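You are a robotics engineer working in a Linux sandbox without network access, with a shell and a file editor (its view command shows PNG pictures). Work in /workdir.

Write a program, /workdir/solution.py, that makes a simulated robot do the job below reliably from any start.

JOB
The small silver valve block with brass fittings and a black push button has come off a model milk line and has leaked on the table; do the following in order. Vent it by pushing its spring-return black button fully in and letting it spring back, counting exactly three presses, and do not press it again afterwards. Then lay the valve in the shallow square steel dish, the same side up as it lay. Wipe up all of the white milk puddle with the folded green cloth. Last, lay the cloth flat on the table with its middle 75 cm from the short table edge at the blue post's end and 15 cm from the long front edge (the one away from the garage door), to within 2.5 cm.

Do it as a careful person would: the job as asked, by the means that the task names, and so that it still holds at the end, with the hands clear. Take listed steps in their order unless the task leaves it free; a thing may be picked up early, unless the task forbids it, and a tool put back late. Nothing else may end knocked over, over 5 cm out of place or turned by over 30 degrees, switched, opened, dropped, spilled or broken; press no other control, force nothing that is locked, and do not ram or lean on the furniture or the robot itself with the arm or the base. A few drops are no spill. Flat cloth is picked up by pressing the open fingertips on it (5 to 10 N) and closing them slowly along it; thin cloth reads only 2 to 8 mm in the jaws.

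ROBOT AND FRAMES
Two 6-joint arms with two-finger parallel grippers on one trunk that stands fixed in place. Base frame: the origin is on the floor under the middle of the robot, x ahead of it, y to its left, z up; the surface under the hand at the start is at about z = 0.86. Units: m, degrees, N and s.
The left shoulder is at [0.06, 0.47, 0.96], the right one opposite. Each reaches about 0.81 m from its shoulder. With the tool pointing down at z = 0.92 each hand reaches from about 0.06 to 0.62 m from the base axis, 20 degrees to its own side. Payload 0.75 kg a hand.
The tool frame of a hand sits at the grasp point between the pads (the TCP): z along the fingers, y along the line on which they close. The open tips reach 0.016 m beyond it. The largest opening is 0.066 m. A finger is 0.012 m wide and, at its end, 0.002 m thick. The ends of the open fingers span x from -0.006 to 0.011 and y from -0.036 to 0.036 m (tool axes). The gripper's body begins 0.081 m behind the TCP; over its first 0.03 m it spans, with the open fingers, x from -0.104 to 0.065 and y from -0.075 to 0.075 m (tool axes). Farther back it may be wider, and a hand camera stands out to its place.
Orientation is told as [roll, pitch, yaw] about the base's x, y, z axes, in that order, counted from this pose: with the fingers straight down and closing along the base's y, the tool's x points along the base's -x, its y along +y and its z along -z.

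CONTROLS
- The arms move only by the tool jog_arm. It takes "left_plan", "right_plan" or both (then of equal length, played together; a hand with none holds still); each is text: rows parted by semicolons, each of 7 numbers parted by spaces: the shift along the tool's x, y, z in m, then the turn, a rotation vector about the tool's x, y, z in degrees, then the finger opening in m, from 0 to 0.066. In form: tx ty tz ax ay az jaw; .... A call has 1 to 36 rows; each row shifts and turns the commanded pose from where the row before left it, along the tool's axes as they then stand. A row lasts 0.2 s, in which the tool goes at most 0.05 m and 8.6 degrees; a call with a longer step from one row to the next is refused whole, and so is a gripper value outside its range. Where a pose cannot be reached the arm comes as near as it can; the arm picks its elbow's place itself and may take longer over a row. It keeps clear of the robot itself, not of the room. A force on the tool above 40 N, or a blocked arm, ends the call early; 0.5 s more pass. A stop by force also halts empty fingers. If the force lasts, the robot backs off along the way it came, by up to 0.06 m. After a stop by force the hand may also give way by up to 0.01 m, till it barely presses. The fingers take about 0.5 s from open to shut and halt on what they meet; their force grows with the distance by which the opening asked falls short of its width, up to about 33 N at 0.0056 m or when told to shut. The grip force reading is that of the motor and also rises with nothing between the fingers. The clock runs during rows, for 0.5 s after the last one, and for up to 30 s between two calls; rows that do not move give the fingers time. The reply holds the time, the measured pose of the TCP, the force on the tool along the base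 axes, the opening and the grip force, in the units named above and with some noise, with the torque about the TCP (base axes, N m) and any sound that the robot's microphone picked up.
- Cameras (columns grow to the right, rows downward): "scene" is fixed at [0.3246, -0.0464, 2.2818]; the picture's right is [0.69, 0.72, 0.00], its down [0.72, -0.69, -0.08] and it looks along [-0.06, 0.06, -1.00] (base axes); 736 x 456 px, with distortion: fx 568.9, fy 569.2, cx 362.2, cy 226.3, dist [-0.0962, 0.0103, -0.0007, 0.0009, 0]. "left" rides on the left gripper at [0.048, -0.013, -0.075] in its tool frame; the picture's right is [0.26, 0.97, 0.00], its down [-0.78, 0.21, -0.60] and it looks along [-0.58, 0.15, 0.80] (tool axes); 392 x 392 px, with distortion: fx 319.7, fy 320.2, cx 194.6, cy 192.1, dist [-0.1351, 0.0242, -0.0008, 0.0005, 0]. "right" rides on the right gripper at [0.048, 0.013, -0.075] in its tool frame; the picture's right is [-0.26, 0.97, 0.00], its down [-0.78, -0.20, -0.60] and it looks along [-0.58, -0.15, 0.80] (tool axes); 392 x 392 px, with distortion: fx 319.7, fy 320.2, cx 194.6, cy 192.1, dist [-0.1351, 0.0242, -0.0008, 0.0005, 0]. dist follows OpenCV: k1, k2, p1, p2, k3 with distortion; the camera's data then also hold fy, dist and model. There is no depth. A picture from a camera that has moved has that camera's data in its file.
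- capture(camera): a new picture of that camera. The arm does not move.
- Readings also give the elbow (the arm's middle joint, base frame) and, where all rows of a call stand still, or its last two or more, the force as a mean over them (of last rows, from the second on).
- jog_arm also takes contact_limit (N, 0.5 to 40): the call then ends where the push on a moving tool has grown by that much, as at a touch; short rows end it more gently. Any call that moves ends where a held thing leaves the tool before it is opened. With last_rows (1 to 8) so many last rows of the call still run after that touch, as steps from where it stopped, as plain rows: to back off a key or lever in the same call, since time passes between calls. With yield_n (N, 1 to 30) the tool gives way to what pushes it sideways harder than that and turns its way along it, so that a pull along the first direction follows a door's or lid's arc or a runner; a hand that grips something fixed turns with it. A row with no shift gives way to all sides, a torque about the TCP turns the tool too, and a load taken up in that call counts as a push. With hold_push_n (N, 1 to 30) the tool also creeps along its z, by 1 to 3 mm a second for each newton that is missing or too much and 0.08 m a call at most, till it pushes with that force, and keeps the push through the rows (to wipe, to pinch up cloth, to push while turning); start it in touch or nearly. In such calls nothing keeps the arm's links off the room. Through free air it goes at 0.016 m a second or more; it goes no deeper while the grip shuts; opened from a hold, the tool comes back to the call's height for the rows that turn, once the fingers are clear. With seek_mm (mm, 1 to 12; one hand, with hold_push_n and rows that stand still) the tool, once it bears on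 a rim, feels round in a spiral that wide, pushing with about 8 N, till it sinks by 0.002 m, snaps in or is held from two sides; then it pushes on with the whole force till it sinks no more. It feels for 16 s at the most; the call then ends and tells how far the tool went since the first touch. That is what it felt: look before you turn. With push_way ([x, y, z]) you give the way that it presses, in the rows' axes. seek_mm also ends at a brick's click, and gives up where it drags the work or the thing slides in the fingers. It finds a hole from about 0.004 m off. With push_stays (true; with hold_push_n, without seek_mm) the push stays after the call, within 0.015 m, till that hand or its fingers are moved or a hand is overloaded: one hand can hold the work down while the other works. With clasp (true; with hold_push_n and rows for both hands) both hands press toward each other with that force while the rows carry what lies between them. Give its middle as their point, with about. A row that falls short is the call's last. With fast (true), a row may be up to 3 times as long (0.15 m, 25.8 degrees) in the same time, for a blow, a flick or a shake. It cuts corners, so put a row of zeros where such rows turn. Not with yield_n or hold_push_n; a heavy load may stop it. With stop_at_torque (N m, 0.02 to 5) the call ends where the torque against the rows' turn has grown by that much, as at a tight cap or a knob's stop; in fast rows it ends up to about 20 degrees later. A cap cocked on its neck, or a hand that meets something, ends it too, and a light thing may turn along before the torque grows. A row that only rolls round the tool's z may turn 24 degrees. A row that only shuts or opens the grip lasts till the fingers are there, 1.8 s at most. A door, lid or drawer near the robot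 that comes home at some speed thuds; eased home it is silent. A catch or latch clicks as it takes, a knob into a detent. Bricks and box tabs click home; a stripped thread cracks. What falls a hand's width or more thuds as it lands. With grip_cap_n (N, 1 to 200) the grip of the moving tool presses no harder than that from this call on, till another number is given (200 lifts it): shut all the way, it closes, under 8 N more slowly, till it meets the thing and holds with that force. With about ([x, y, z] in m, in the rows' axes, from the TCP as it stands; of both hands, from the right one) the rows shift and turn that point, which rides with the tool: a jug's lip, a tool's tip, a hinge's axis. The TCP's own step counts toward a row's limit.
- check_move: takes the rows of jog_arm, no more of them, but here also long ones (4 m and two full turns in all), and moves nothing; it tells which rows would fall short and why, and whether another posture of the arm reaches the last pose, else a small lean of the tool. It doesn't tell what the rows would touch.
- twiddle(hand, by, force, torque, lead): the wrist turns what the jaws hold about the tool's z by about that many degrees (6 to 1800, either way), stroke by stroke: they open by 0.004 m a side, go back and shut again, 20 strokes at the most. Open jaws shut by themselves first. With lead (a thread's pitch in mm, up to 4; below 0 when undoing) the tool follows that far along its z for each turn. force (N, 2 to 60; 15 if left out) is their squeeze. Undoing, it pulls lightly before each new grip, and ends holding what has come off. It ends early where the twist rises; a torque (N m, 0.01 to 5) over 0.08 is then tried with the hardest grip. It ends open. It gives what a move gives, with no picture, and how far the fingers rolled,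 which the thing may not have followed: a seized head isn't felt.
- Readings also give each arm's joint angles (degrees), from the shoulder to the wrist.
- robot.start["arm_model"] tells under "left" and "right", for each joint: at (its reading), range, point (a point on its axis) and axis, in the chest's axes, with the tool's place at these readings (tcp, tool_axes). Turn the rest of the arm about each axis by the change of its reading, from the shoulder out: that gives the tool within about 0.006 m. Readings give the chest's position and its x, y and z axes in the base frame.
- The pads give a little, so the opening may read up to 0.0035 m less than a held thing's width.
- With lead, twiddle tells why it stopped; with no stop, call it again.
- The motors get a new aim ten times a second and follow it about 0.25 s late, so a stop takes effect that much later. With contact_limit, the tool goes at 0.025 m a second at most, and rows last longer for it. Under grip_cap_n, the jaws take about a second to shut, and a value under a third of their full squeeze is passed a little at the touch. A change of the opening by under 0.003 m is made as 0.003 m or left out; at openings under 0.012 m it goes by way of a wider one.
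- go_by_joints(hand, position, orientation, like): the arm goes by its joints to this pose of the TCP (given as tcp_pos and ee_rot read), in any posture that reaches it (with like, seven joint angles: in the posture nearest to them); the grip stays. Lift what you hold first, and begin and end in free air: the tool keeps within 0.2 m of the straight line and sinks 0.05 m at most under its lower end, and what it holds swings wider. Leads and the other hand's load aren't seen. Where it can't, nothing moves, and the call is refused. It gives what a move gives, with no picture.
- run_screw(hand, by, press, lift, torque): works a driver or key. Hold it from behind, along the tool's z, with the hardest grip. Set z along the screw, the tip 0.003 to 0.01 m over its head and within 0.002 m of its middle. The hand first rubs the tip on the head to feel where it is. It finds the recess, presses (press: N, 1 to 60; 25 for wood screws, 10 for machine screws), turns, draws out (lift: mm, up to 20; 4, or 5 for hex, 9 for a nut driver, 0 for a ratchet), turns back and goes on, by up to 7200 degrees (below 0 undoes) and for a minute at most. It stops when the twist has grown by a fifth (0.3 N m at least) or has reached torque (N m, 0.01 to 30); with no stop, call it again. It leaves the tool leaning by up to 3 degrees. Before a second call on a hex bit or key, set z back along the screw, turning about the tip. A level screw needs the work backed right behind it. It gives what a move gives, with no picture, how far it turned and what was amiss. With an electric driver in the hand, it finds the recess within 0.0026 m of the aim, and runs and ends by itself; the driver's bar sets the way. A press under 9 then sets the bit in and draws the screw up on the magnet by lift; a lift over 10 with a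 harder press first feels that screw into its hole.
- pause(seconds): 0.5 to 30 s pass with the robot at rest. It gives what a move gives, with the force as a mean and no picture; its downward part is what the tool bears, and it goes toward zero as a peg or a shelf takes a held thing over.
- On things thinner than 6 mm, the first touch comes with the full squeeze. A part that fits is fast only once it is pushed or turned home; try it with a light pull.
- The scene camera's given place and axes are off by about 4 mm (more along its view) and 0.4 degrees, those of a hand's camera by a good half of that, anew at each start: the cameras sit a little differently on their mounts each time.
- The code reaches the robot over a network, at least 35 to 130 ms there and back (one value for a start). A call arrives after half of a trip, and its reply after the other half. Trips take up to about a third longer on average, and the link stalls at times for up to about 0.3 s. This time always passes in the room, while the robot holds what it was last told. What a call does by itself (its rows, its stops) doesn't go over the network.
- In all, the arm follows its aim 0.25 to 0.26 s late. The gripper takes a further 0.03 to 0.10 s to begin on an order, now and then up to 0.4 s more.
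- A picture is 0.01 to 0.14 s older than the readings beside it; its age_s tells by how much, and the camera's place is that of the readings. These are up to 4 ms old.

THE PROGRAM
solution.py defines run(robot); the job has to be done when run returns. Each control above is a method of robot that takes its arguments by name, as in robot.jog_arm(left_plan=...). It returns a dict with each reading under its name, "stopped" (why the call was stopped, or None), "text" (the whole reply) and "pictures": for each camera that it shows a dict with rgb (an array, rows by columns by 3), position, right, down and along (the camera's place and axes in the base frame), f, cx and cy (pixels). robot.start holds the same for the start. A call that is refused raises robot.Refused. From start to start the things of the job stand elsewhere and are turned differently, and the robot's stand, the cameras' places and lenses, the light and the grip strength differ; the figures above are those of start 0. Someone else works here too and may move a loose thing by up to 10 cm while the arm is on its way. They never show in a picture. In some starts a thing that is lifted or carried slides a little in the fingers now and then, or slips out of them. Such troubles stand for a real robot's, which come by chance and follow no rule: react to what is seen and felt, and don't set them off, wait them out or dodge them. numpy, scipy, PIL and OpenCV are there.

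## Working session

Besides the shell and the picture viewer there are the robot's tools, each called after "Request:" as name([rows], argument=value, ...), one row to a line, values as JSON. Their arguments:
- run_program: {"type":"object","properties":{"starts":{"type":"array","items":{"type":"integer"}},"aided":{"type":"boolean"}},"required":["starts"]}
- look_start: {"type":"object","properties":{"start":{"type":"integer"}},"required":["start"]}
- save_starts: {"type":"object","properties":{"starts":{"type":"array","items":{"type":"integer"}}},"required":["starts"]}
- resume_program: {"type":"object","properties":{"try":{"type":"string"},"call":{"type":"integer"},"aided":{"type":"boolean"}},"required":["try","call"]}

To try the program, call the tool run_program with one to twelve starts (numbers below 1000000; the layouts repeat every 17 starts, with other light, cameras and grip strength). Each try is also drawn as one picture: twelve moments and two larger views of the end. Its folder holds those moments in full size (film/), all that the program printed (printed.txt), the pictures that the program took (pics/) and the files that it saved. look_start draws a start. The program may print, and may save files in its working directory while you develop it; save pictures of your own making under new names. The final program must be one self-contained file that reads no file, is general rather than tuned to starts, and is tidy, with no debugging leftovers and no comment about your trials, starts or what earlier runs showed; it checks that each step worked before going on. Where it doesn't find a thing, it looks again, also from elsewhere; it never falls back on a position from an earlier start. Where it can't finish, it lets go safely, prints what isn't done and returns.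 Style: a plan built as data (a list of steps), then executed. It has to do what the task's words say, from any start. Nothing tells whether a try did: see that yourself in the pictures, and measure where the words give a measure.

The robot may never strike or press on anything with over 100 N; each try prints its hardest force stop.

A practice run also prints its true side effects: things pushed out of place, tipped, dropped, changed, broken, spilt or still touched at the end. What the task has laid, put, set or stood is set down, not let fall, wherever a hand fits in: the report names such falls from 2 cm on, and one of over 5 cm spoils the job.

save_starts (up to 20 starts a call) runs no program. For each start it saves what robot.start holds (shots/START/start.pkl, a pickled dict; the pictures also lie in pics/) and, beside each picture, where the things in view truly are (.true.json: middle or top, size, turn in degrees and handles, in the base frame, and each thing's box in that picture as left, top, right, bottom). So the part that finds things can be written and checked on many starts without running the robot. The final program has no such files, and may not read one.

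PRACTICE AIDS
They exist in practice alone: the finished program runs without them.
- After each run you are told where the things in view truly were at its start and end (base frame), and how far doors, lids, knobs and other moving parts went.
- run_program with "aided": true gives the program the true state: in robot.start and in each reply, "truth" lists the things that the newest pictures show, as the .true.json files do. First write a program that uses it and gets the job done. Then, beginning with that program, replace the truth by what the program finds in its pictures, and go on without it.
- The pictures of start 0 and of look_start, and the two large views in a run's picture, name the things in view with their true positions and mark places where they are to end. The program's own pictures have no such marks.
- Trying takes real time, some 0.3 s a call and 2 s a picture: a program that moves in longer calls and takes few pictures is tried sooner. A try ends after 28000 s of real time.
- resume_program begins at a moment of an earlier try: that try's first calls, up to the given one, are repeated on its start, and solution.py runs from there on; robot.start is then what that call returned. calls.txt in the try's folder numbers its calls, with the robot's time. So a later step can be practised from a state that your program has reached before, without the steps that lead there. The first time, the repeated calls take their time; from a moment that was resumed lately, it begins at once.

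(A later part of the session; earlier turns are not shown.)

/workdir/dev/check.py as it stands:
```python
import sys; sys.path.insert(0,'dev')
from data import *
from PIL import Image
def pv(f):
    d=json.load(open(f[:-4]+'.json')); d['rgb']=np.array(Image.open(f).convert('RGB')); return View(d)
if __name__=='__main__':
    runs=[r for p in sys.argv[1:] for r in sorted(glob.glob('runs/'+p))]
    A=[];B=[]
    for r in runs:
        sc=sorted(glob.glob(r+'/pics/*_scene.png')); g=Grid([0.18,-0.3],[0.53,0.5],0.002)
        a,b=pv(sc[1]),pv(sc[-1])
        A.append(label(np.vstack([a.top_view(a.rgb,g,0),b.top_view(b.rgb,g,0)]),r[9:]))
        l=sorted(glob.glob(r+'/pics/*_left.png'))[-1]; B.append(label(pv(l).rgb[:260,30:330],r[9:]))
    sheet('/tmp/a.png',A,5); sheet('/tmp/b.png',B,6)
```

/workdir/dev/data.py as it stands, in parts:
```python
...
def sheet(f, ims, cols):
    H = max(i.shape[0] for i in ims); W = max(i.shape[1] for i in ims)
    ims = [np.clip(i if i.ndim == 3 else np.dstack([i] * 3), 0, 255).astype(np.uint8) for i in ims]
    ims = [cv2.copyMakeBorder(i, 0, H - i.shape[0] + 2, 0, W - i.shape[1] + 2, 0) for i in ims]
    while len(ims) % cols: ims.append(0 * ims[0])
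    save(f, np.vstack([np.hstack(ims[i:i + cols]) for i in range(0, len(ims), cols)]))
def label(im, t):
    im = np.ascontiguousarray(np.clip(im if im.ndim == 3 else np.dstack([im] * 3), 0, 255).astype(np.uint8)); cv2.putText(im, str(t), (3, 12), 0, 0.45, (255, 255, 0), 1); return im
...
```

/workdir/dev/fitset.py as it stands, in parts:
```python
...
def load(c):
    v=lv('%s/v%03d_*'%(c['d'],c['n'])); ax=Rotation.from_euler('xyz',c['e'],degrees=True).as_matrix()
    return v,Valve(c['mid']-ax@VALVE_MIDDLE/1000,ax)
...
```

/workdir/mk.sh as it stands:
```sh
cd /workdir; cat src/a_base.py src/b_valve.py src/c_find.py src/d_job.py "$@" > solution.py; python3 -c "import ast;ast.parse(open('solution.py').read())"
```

View /tmp/a1.png

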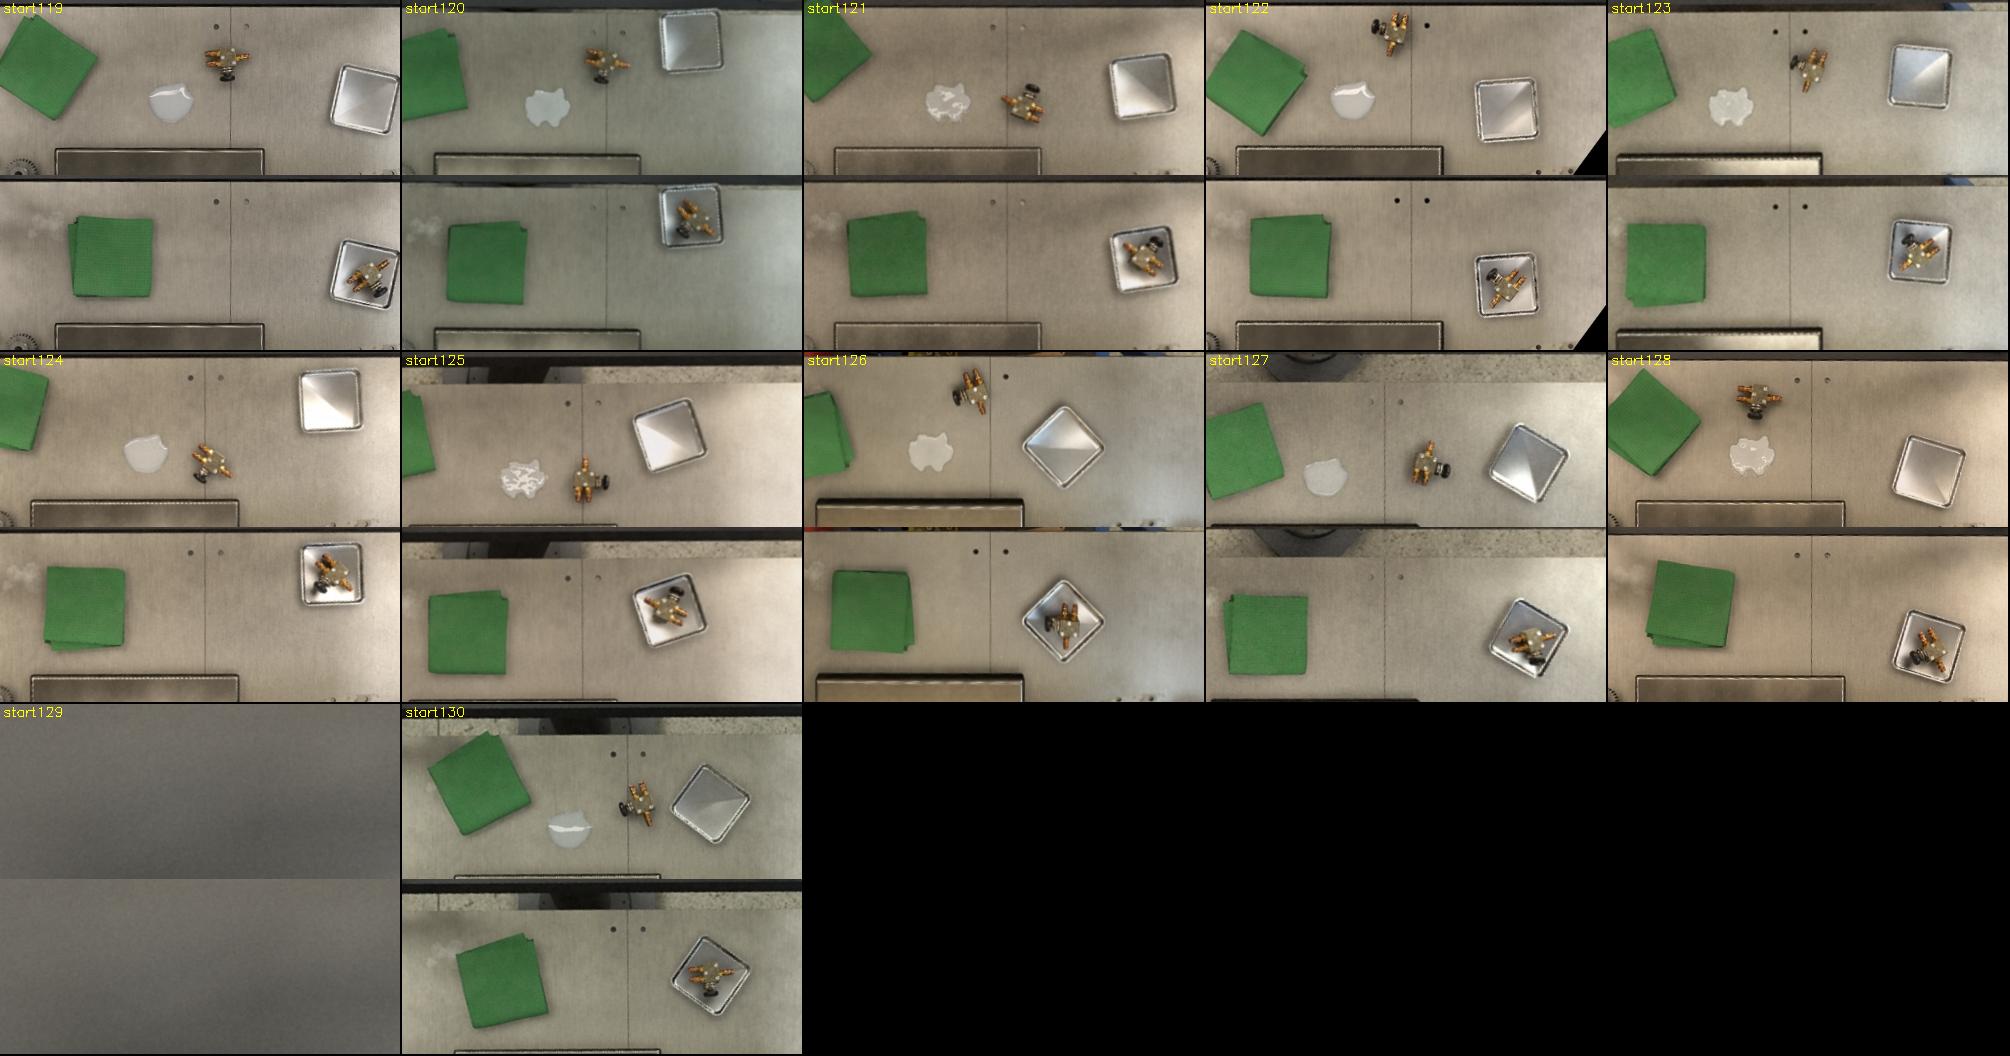

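View /tmp/b.png

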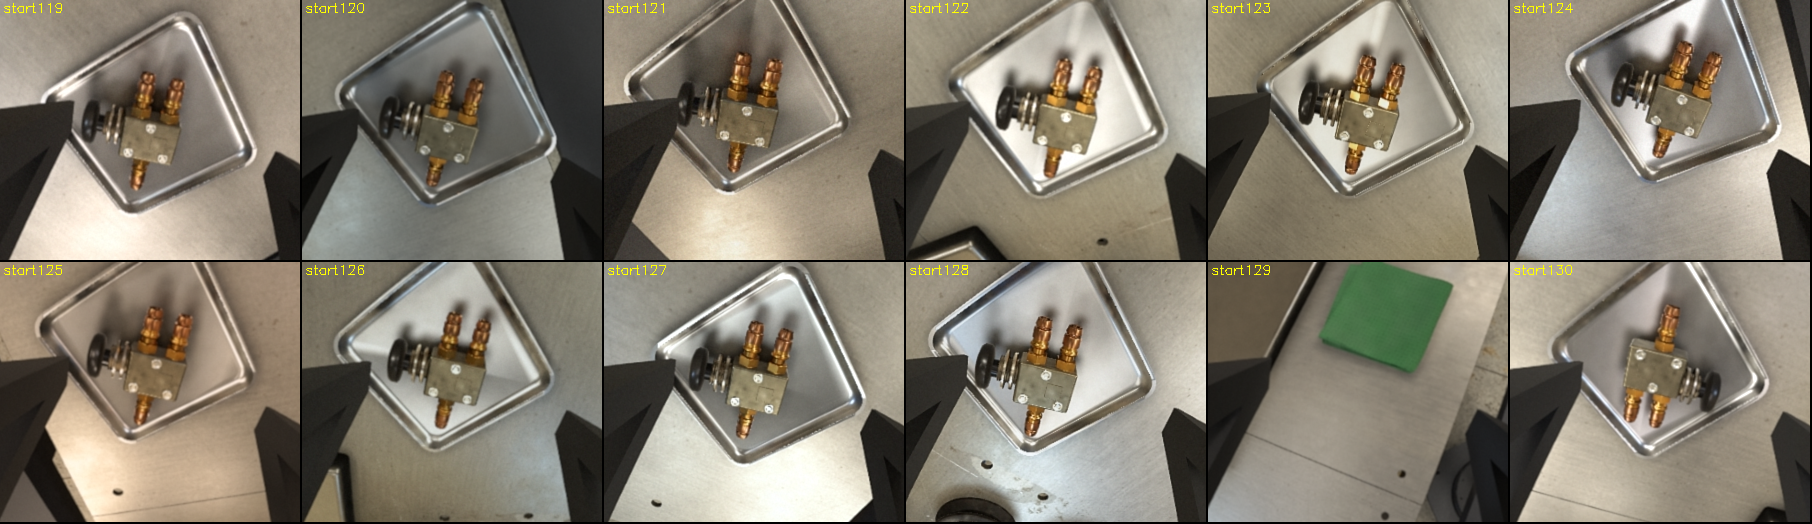

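View /workdir/runs/029_start129/film.png

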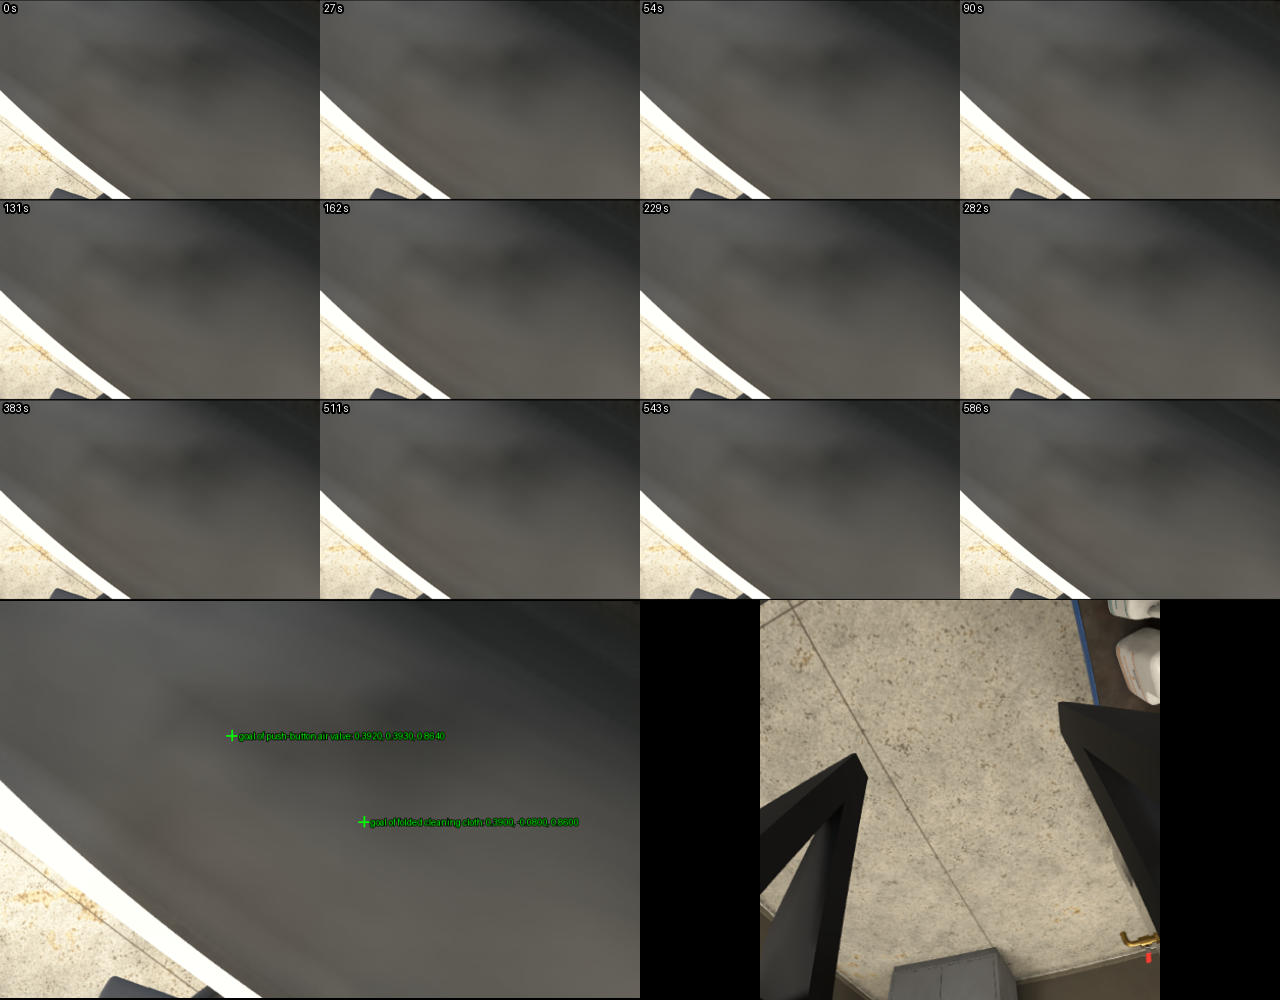

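```bash
cd /workdir && sed -n 25,100p src/d_job.py && cat src/c_find.py && grep -v "jog_arm$\|capture$" runs/029_start129/calls.txt; ls runs/029_start129/pics/*.png | xargs -n1 basename | tr '\n' ' '; cat runs/029_start129/pics/000_scene.json
```

```text
    def use(self, arm):
        (self.right if arm is self.left else self.left).park()
        arm.unpark()
        return arm

    def overview(self):
        self.left.park()
        self.right.park()
        return View(self.robot.capture(camera="scene")["pictures"]["scene"])

    def look_from_above(self, arm, target):
        """A hand camera's picture from high up, with its free middle band along the table."""
        eye = at([min(target[0], 0.25), np.clip(target[1], *(arm.shoulder[1] + np.array([-0.3, 0.3])))], 0.43)
        along = (at(target, 0) - eye) / np.linalg.norm(at(target, 0) - eye)
        right = np.cross([-0.4, np.copysign(1, arm.shoulder[1] - eye[1]), 0], along)
        right /= np.linalg.norm(right)
        axes = np.column_stack([right, np.cross(along, right), along]) @ arm.camera_axes.T
        self.use(arm).lift(0.08)
        arm.reach(eye - axes @ arm.camera_place, axes, 0.01, step=0.04)
        return arm.look()

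    def find(self, name, finder, view=None):
        """Looks with the scene camera, and failing that with the hands from several places."""
        found = finder(view or self.overview())
        for arm, y in ((self.left, 0.35), (self.left, 0.1), (self.right, -0.1), (self.right, -0.35)):
            if found is None:
                found = finder(self.look_from_above(arm, [0.33, y]))
        if found is None:
            raise Trouble(f"the {name} was not found")
        return found

    def from_edges(self, places):
        """How far places are from the front edge and from the short edge."""
        return np.stack([edge.offset - places[..., :2] @ edge.outward for edge in (self.front, self.short)], -1)

    def on_table(self, distances):
        """The place that is so far from the front edge and from the short edge."""
        return np.linalg.solve([self.front.outward, self.short.outward],
                               np.subtract([self.front.offset, self.short.offset], distances))

    def milk_in(self, view, grid):
        """The patches of milk on the clear strip of the table, largest first."""
        return [patch for patch in find_milk(view, grid)
                if 0.02 < self.front.offset - patch.mean(0) @ self.front.outward < STRIP_DEPTH
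                and apart(patch.mean(0), self.dish.origin) > 0.09]

    def survey(self):
        def front_edge(view):
            edge = find_edge(view, Grid([0.08, -0.6], [0.4, 0.6], 0.002), 180, 8)
            return edge if edge.length > 0.15 else None

        def puddle(view):
            patches = self.milk_in(view, Grid.around(self.valve.middle, 0.35, 0.002))
            return patches[0] if patches and len(patches[0]) > 400 else None

        scene = self.overview()
        self.front = self.find("table's front edge", front_edge, scene)
        self.valve = self.find("valve", lambda view: spot_valve(view, WORK_AREA), scene)
        self.dish = self.find("dish", lambda view: spot_dish(view, WORK_AREA), scene)
        self.puddle = self.find("puddle", puddle, scene)
        self.short = find_edge(scene, Grid([0.15, self.dish.origin[1] + 0.09], [0.65, 0.95], 0.002),
                               bearing(self.front.outward) % 360 - 90, 1)
        if self.short.length < 0.06:
            self.short = self.short_edge_from_dish()
        self.short = self.short._replace(offset=self.short.offset + EDGE_LIP)

    def short_edge_from_dish(self):
        """Where the scene camera misses the short edge, a hand camera measures it from the dish."""
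        outward = spin(-90)[:2, :2] @ self.front.outward
        for beyond in (0.15, 0.19, 0.11):
            view = self.look_from_above(self.left, self.dish.origin[:2] + beyond * outward)
            dish = spot_dish(view, Grid.around(self.dish.origin, 0.15, 0.002))
            if dish:
                grid = Grid(dish.origin[:2] + [-0.2, 0.09], dish.origin[:2] + [0.2, 0.6], 0.002)
                edge = find_edge(view, grid, bearing(outward), 9)
# ---------------------------------------------------------------- seeing the table, dish, cloth and milk

WORK_AREA = Grid([0.10, -0.62], [0.62, 0.66], 0.002)
DISH_RIM, DISH_ROOM = 0.012, 0.054
DISH_BORDERS = [(0.055, 0.003, 1), (0.06, 0.011, -1)]  # half width, height, the wall's side
CLOTH_HALF, CLOTH_TOP = 0.083, 0.018

Edge = namedtuple("Edge", "length outward offset")
Dish = namedtuple("Dish", "origin axes match")
Cloth = namedtuple("Cloth", "middle yaw share")


def find_edge(view, grid, facing, leeway):
    """The longest straight border of the smooth, bright table top that faces about this way."""
    blue = np.log(blur(view.top_view(view.rgb, grid, 0)[..., 2], 0.8) + 5)
    valid = cv2.erode(view.top_view(view.free, grid, 0), disc(5)) > 0.99

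    def beside(image, cells):
        return ndimage.shift(image, np.round(-cells * spin(facing)[:2, 0]), order=0, mode="nearest")

    grain = beside(blur(np.abs(blue - blur(blue, 2.0)), 2.5), -12)
    bright = beside(blue, -4) > np.percentile(blue, 98) - 0.9
    step = beside(blue, -1) - beside(blue, 1)
    crest = (step >= beside(step, 1)) & (step > beside(step, -1))
    evidence = np.clip(step / 0.03 - 1, 0, 1) * np.clip(2 - grain / 0.006, 0, 1) * crest * bright * valid
    spots, weights = grid.place(np.argwhere(evidence > 0)), evidence[evidence > 0] * grid.step
    edges = []
    for yaw in np.arange(facing - leeway, facing + leeway + 0.01, 0.2):
        outward = spin(yaw)[:2, 0]
        lengths, offsets = np.histogram(spots @ outward, 4000, (-2, 2), weights=weights)
        lengths = np.convolve(lengths, [0.4, 0.8, 0.95, 1, 0.95, 0.8, 0.4], "same")
        edges.append(Edge(lengths.max(), outward, offsets[lengths.argmax()] + 0.0005))
    return max(edges, key=lambda edge: edge.length)


def spot_dish(view, grid):
    """The place and turn at which a square rim of the dish's size shows best, or None."""
    level = np.log(view.top_view(view.rgb, grid, DISH_RIM - 0.004).mean(2) + 30)
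    valid = cv2.erode(view.top_view(view.free, grid, DISH_RIM - 0.004), disc(2)) > 0.99
    bright = np.clip((level - np.percentile(level, 90) + 0.8) / 0.3, 0, 1) * valid + ~valid
    layers = np.dstack([level, valid, bright]).astype(np.float32)
    size = int(np.hypot(*level.shape))
    half, band, run, side = (round(length / grid.step) for length in (0.055, 0.014, 0.022, 0.09))
    best = Dish(None, None, 0.0)
    for yaw in range(0, 90, 3):
        axes = spin(yaw)[:2, :2]
        corner = np.array(level.shape) / 2 - axes @ [size / 2, size / 2]
        turned = cv2.warpAffine(layers, np.c_[axes[::-1, ::-1], corner[::-1]], (size, size),
                                flags=cv2.INTER_LINEAR | cv2.WARP_INVERSE_MAP)
        seen = cv2.erode(turned[..., 1], disc(1)) > 0.99
        slopes = np.gradient(turned[..., 0]) * seen
        score = ndimage.uniform_filter(turned[..., 2], side)
        for axis in (0, 1):
            across = ndimage.uniform_filter1d(np.tanh(slopes[axis] / 0.05), run, 1 - axis)
            along = ndimage.uniform_filter1d(np.tanh(slopes[1 - axis] / 0.05), run, 1 - axis)
            lines = np.where(seen, np.abs(across) - np.abs(along) - 0.06, 0.1)
            lines = np.maximum(ndimage.uniform_filter(lines, np.roll([band, side], axis)), 0.003)
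            score = score * (np.roll(lines, half, axis) * np.roll(lines, -half, axis)) ** 0.25
        if score.max() > best.match:
            place = grid.place(corner + axes @ np.unravel_index(score.argmax(), score.shape))
            best = Dish(at(place, 0), spin(yaw), float(score.max()))
    return best if best.match > 0.2 else None


def fit_dish(view, guess):
    """Refines a guess in a hand camera's picture, where the walls show darker than floor and rim.

    Black things, which no wall is, are left out. Gives None unless two walls that meet are there.
    """
    per_mm = view.focal[0] / np.linalg.norm(guess.origin - view.eye) / 1000
    level = blur(np.log(view.rgb.mean(2) + 30), max(0.5, per_mm))
    black = (level < np.percentile(level, [15, 85]) @ [0.7, 0.3]).astype(np.uint8)
    layers = np.dstack([level, view.free * (cv2.dilate(black, disc(round(4 * per_mm))) == 0)])
    points = np.array([spin(yaw) @ [half + 0.0015 * sign * wall, along, height]
                       for sign in (-1, 1) for yaw in (0, 180, 90, 270) for half, height, wall in DISH_BORDERS
                       for along in np.linspace(-0.046, 0.046, 12)]) @ guess.axes.T

    def poses(by):
        """Origins and turns from columns of two shifts and three angles, in units of their spread."""
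        return guess.origin + 0.012 * by[:2].T @ np.eye(2, 3), turn(by[2:].T * [3, 3, 7])

    def contrasts(by):
        origins, turns = poses(by)
        pixels = view.project(points @ turns.transpose(0, 2, 1) + origins[:, None]).astype(np.float32)
        light, wall = np.split(cv2.remap(layers, pixels, None, cv2.INTER_LINEAR), 2, 1)
        return np.tanh((light[..., 0] - wall[..., 0]) / 0.15), light[..., 1] * wall[..., 1] > 0.99

    def cost(by):
        contrast, seen = contrasts(by)
        return 0.006 * (by ** 2).sum(0) - np.where(seen, contrast, 0.3).mean(1)

    best = optimize.differential_evolution(
        cost, [(-2.7, 2.7)] * 5, strategy="rand1bin", maxiter=150, popsize=48, mutation=0.5,
        recombination=0.9, seed=0, polish=False, vectorized=True, updating="deferred").x
    contrast, seen = np.reshape(contrasts(best[:, None]), (2, 2, -1))
    match = ((contrast * seen).sum(1) / (seen.sum(1) + 3)).min()
    origin, turned = poses(best)
    return Dish(origin, turned @ guess.axes, match) if match > 0.35 else None


def sight_dish(view, near):
    """The dish anywhere in a hand camera's picture, or None."""
    guess = spot_dish(view, Grid.around(near, 0.22, 0.002))
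    return guess and fit_dish(view, guess)


def green_cells(view, grid, height):
    colour = view.top_view(view.balanced(), grid, height) + 1e-3
    return colour[..., 1] > 1.25 * np.maximum(colour[..., 0], colour[..., 2] / 1.1)


def find_cloth(view):
    """The cloth's middle and turn, with the share of it that shows; None if that is too little."""
    labels, count = ndimage.label(ndimage.binary_opening(green_cells(view, WORK_AREA, CLOTH_TOP), disc(2)))
    if count == 0:
        return None
    cloth = labels == 1 + np.bincount(labels.ravel())[1:].argmax()
    cells = np.argwhere(cloth)
    slope = np.gradient(blur(cloth, 2.0))
    slope = slope[0] + 1j * slope[1]
    yaw = np.angle(np.sum(slope ** 4), deg=True) / 4
    share = len(cells) * (WORK_AREA.step / CLOTH_HALF / 2) ** 2
    return Cloth(WORK_AREA.place(cells.mean(0)), yaw, share) if share > 0.4 else None


def shows_cloth(view, cloth):
    """Whether a hand camera's picture has the cloth about where it was seen before."""
    grid = Grid.around(cloth.middle, 0.16, 0.004)
    cells = np.argwhere(view.top_view(view.free, grid, CLOTH_TOP) > 0.99)
    beyond = np.abs((grid.place(cells) - cloth.middle) @ spin(cloth.yaw)[:2, :2]).max(1) - CLOTH_HALF
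    green = green_cells(view, grid, CLOTH_TOP)[tuple(cells.T)]
    wrong = np.where(green, beyond > 0.045, beyond < -0.025)
    return wrong.sum() < 0.08 * green.sum()


def find_milk(view, grid):
    """Patches that are both bluer and brighter than the table round them, as their places, largest first."""
    colour = np.log(blur(view.top_view(view.rgb, grid, 0), 1.0) + 8)
    level, blueness = colour.mean(2), colour[..., 2] - colour[..., 0]
    table = (view.top_view(view.free, grid, 0) > 0.99) & ~green_cells(view, grid, 0)
    table = ndimage.binary_erosion(table & (level > np.percentile(level, 75) - 0.55), disc(3), border_value=1)
    milk = np.zeros_like(table)
    for _ in range(3):
        bare = table & ~ndimage.binary_dilation(milk, disc(2))
        share = blur(bare, 0.04 / grid.step) + 1e-6
        bluer, brighter = (image - blur(image * bare, 0.04 / grid.step) / share for image in (blueness, level))
        milk = ndimage.binary_opening(table & (bluer > 0.05) & (brighter > 0.06))
    labels, count = ndimage.label(milk)
    return sorted((grid.place(np.argwhere(labels == n + 1)) for n in range(count)), key=len, reverse=True)


000_left.png 000_right.png 000_scene.png 010_scene.png 015_left.png 016_left.png 018_left.png 019_left.png 021_left.png 024_left.png 028_left.png 031_left.png 034_left.png 038_left.png 043_left.png 049_left.png 055_left.png 058_left.png 061_left.png 066_left.png 069_left.png 072_left.png 099_left.png 104_left.png 107_left.png 112_left.png 124_left.png 130_left.png 135_left.png 140_left.png 144_left.png 147_left.png 152_left.png 161_left.png 166_left.png 172_left.png 175_left.png 177_left.png 183_left.png 185_left.png 191_left.png 193_left.png 195_left.png 213_left.png 217_scene.png 221_left.png 223_left.png 233_right.png 236_right.png 249_scene.png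 253_left.png 262_right.png 273_scene.png 278_left.png 287_right.png 300_scene.png 305_left.png 307_left.png 317_right.png 329_scene.png 334_left.png 336_left.png 346_right.png 359_scene.png 364_left.png 366_left.png {"position": [0.116, -0.0895, 2.2787], "right": [0.5506, -0.8348, 0.0], "down": [-0.8165, -0.5385, -0.2082], "along": [0.1738, 0.1146, -0.9781], "f": 568.9, "cx": 362.2, "cy": 226.3, "fy": 569.2, "dist": [-0.0962, 0.0103, -0.0007, 0.0009, 0], "model": "radial", "age_s": 0.086}
```

```bash
cd /workdir && python3 - <<'EOF'
import sys; sys.path.insert(0,'dev')
from check import *
n=10
fs=[f for f in sorted(glob.glob('runs/029_start129/pics/*.png')) if 'scene' not in f]
row=[label(cv2.resize(pv(f).rgb,(1900//n,1900//n),interpolation=cv2.INTER_AREA),f.split('/')[-1][:-4]) for f in fs]
while len(row)%n: row.append(0*row[0])
sheet('/tmp/a.png',row,n)
EOF
```

```text
(no output)
```

View /tmp/a.png

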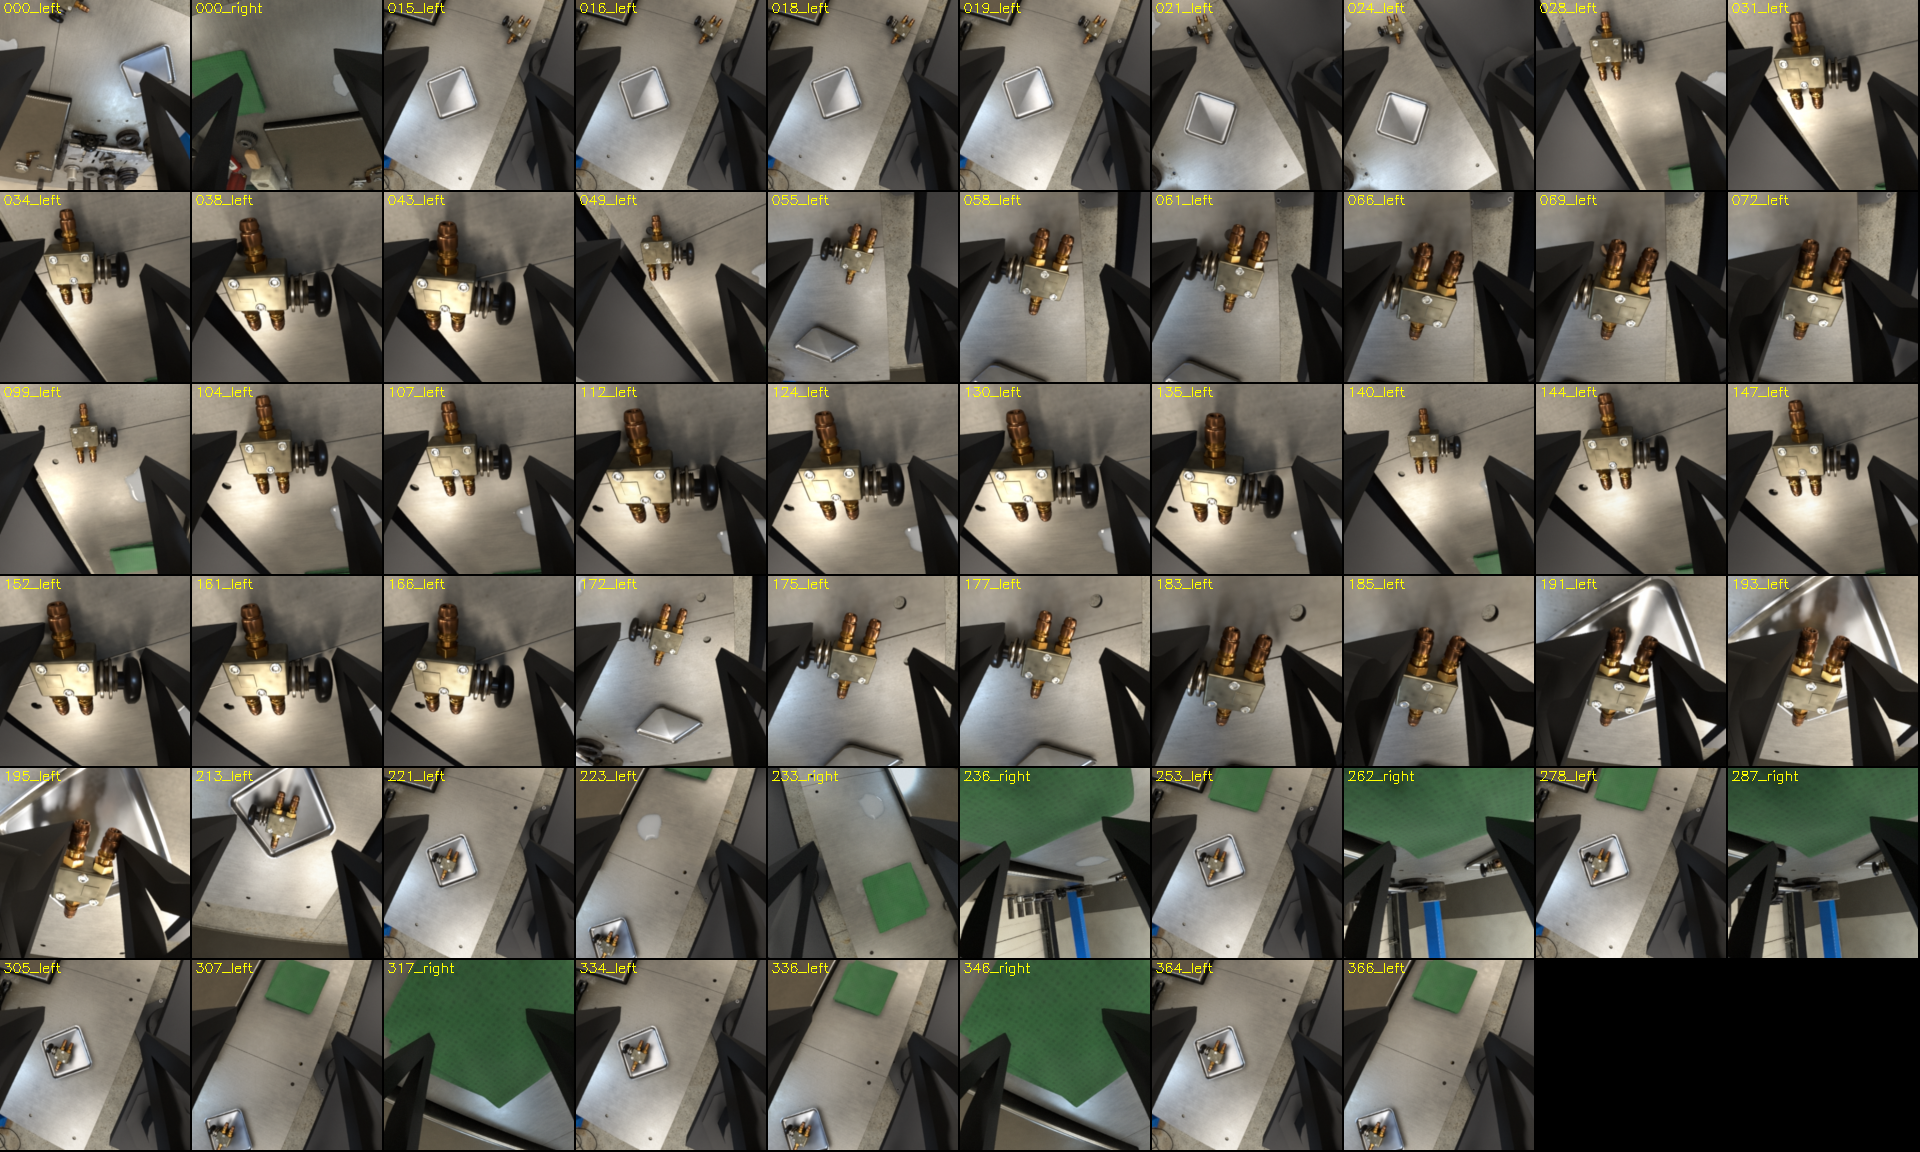

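Request:
save_starts(starts=[200,201,202,203,204,205,206,207,208,209,210,211,212,213,214,215,216,217,218,219])

```text
shots/200: start.pkl, pics/000_scene.true.json, pics/000_right.true.json, pics/000_left.true.json
shots/201: start.pkl, pics/000_scene.true.json, pics/000_right.true.json, pics/000_left.true.json
shots/202: start.pkl, pics/000_scene.true.json, pics/000_right.true.json, pics/000_left.true.json
shots/203: start.pkl, pics/000_scene.true.json, pics/000_right.true.json, pics/000_left.true.json
shots/204: start.pkl, pics/000_scene.true.json, pics/000_right.true.json, pics/000_left.true.json
shots/205: start.pkl, pics/000_scene.true.json, pics/000_right.true.json, pics/000_left.true.json
shots/206: start.pkl, pics/000_scene.true.json, pics/000_right.true.json, pics/000_left.true.json
shots/207: start.pkl, pics/000_scene.true.json, pics/000_right.true.json, pics/000_left.true.json
shots/208: start.pkl, pics/000_scene.true.json, pics/000_right.true.json, pics/000_left.true.json
shots/209: start.pkl, pics/000_scene.true.json, pics/000_right.true.json, pics/000_left.true.json
shots/210: start.pkl, pics/000_scene.true.json, pics/000_right.true.json, pics/000_left.true.json
shots/211: start.pkl, pics/000_scene.true.json, pics/000_right.true.json, pics/000_left.true.json
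shots/212: start.pkl, pics/000_scene.true.json, pics/000_right.true.json, pics/000_left.true.json
shots/213: start.pkl, pics/000_scene.true.json, pics/000_right.true.json, pics/000_left.true.json
shots/214: start.pkl, pics/000_scene.true.json, pics/000_right.true.json, pics/000_left.true.json
shots/215: start.pkl, pics/000_scene.true.json, pics/000_right.true.json, pics/000_left.true.json
shots/216: start.pkl, pics/000_scene.true.json, pics/000_right.true.json, pics/000_left.true.json
shots/217: start.pkl, pics/000_scene.true.json, pics/000_right.true.json, pics/000_left.true.json
shots/218: start.pkl, pics/000_scene.true.json, pics/000_right.true.json, pics/000_left.true.json
shots/219: start.pkl, pics/000_scene.true.json, pics/000_right.true.json, pics/000_left.true.json
```

```bash
cd /workdir && ls shots | sort -n | tr '\n' ' '; python3 - <<'EOF'
import glob, json
for f in sorted(glob.glob('/workdir/shots/*/pics/000_scene.json'), key=lambda f:(int(f.split('/')[3])%17,int(f.split('/')[3]))):
    n=int(f.split('/')[3])
    if n%17 in (10,11):
        j=json.load(open(f)); print(n%17, n, j['position'], j['along'])
EOF
```

```text
0 1 2 3 4 5 6 7 8 9 10 11 12 13 14 15 16 17 18 19 20 21 22 23 24 25 26 27 28 29 30 31 32 33 34 35 36 200 201 202 203 204 205 206 207 208 209 210 211 212 213 214 215 216 217 218 219 10 10 [0.6341, 0.0948, 1.8703] [-0.3983, -0.029, -0.9168]
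10 27 [0.5809, -0.1708, 2.2334] [-0.1802, 0.1782, -0.9673]
10 214 [0.146, -0.1182, 1.9201] [0.2113, 0.2064, -0.9554]
11 11 [0.5279, -0.043, 1.8199] [-0.2702, 0.107, -0.9568]
11 28 [0.4276, -0.2436, 2.1639] [-0.134, 0.2066, -0.9692]
11 215 [-0.1, -0.0799, 2.146] [0.3017, 0.14, -0.9431]
```

```bash
cd /workdir && cat > dev/occl.py <<'EOF'
import sys; sys.path.insert(0,'dev')
from check import *
import json
fs={}
for f in glob.glob('shots/*/pics/000_scene.png'): fs[int(f.split('/')[1])]=f
for f in glob.glob('runs/*/pics/000_scene.png'): fs.setdefault(int(f.split('/')[1].split('start')[1]),f)
rows=[]
for n,f in fs.items():
    try: j=json.load(open(f[:-3]+'json'))
    except Exception: continue
    rows.append((j['position'][2],n,j['position'],f))
rows.sort(reverse=True)
print(len(rows), 'z range', rows[0][0], rows[-1][0])
P=np.array([r[2] for r in rows]); print(P.min(0),P.max(0))
ims=[label(cv2.resize(pv(f).rgb,(310,192),interpolation=cv2.INTER_AREA),'%d %s'%(n,np.round(p,2))) for z,n,p,f in rows[:30]]
sheet('/tmp/a.png',ims,6)
EOF
python3 dev/occl.py; sh mk.sh dev/spy.py
```

```text
96 z range 2.2818 1.7981
[-0.1515 -0.4484  1.7981] [0.7262 0.4063 2.2818]
```

View /tmp/a.png

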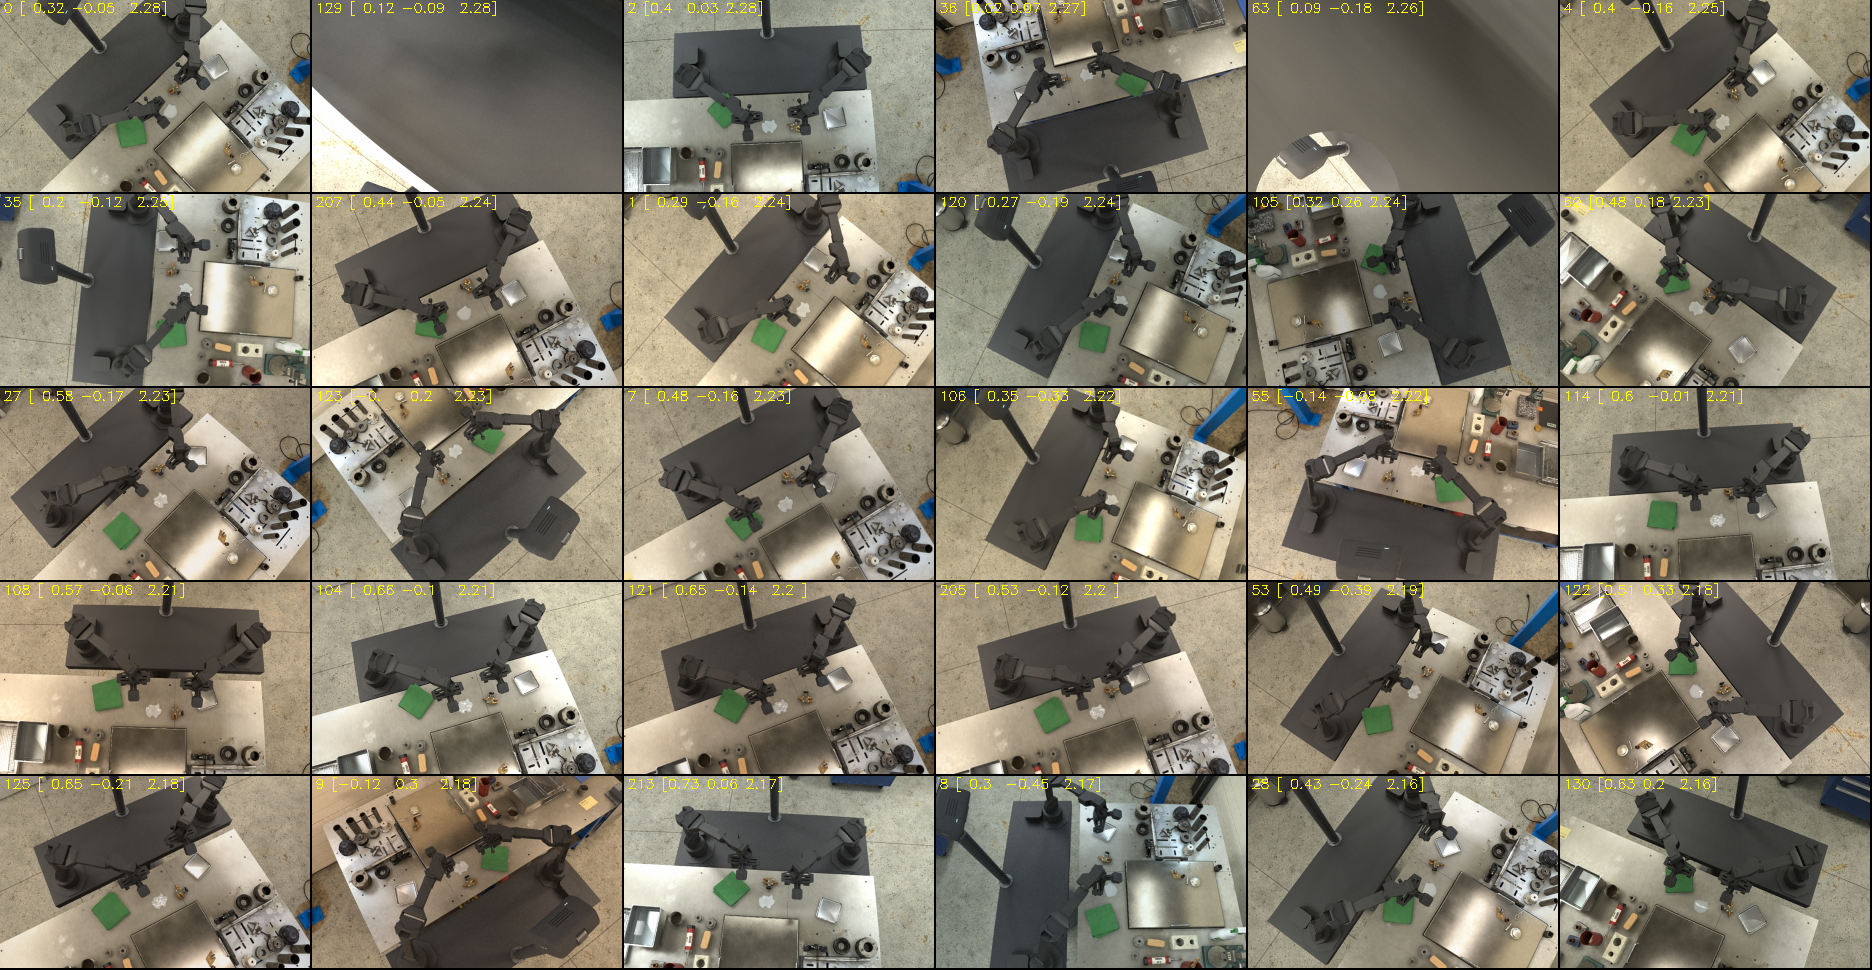

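Request:
run_program(starts=[129,63], aided=true)

```text
start 129: the program ran to its end; ended at 36 s after 22 calls; force stops 0; side effects: folded cloth was laid on the spill, not wiped over it; picture: runs/031_start129/film.png
truly, at the start (base frame, m): black valve button middle [0.323, 0.152, 0.876], slid to -0.0 (shut 0.0, open 0.004); push-button air valve middle [0.289, 0.165, 0.874], turned 77.0 degrees; folded cleaning cloth middle [0.401, -0.241, 0.87], turned 90.0 degrees; table front strip top [0.375, -0.12, 0.86], turned -90.0 degrees; square weighing dish middle [0.392, 0.393, 0.866], turned -48.0 degrees; steel spur gear middle [0.575, -0.255, 0.874], turned -90.0 degrees
truly, at the end (base frame, m): black valve button middle [0.323, 0.152, 0.876], slid to -0.0 (shut 0.0, open 0.004); push-button air valve middle [0.289, 0.165, 0.874], turned 77.0 degrees; weigh dish top [0.392, 0.393, 0.864], turned -48.0 degrees; square weighing dish middle [0.392, 0.393, 0.866], turned -48.0 degrees
truly, parts that move: black valve button slides from 0 (shut) to 4 (open) mm: -0 at the start, -0 to -0 on the way, -0 at the end; bearing inner ring turns from 0 (shut) to 360 (open) degrees: 0 at the start, 0 to 0 on the way, 0 at the end
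Stopped: the table's short edge was not found. Not done: look over the table; press the button three times; lay the valve in the dish; wipe up the milk; lay the cloth in its place.
t 36.3 clicks 0

start 63: the program ran to its end; ended at 386 s after 211 calls; force stops 0; side effects: none; picture: runs/031_start63/film.png
truly, at the start (base frame, m): weigh dish top [0.315, 0.311, 0.864], turned 26.0 degrees; folded cleaning cloth middle [0.326, -0.266, 0.87], turned 171.0 degrees; table front strip top [0.325, -0.12, 0.86], turned -90.0 degrees; square weighing dish middle [0.315, 0.311, 0.866], turned 26.0 degrees; steel spur gear middle [0.525, -0.255, 0.874], turned -90.0 degrees; set-screw shaft collar middle [0.5, -0.33, 0.867], turned -90.0 degrees; scrubbing brush middle [0.615, -0.265, 0.877], turned -8.0 degrees; bearing inner ring middle [0.621, 0.313, 0.892], turned to 0.0 degrees (shut 0.0, open 360.0); push-type grease gun middle [0.622, -0.355, 0.879], turned 2.0 degrees; black pillow block bearing middle [0.623, 0.313, 0.893], turned -90.0 degrees
truly, at the end (base frame, m): black valve button middle [0.353, 0.301, 0.88], slid to -0.0 (shut 0.0, open 0.004); push-button air valve middle [0.322, 0.318, 0.878], turned 69.0 degrees; weigh dish top [0.315, 0.311, 0.864], turned 26.0 degrees; folded cleaning cloth middle [0.338, -0.09, 0.87], turned 177.0 degrees; table front strip top [0.325, -0.12, 0.86], turned -90.0 degrees; square weighing dish middle [0.315, 0.311, 0.866], turned 26.0 degrees
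truly, parts that move: bearing inner ring turns from 0 (shut) to 360 (open) degrees: 0 at the start, 0 to 0 on the way, 0 at the end; black valve button slides from 0 (shut) to 4 (open) mm: -0 at the start, -0 to 4 on the way, -0 at the end
Done: look over the table.
Done: press the button three times.
Done: lay the valve in the dish.
Done: wipe up the milk.
Done: lay the cloth in its place.
t 385.7 clicks 3
```

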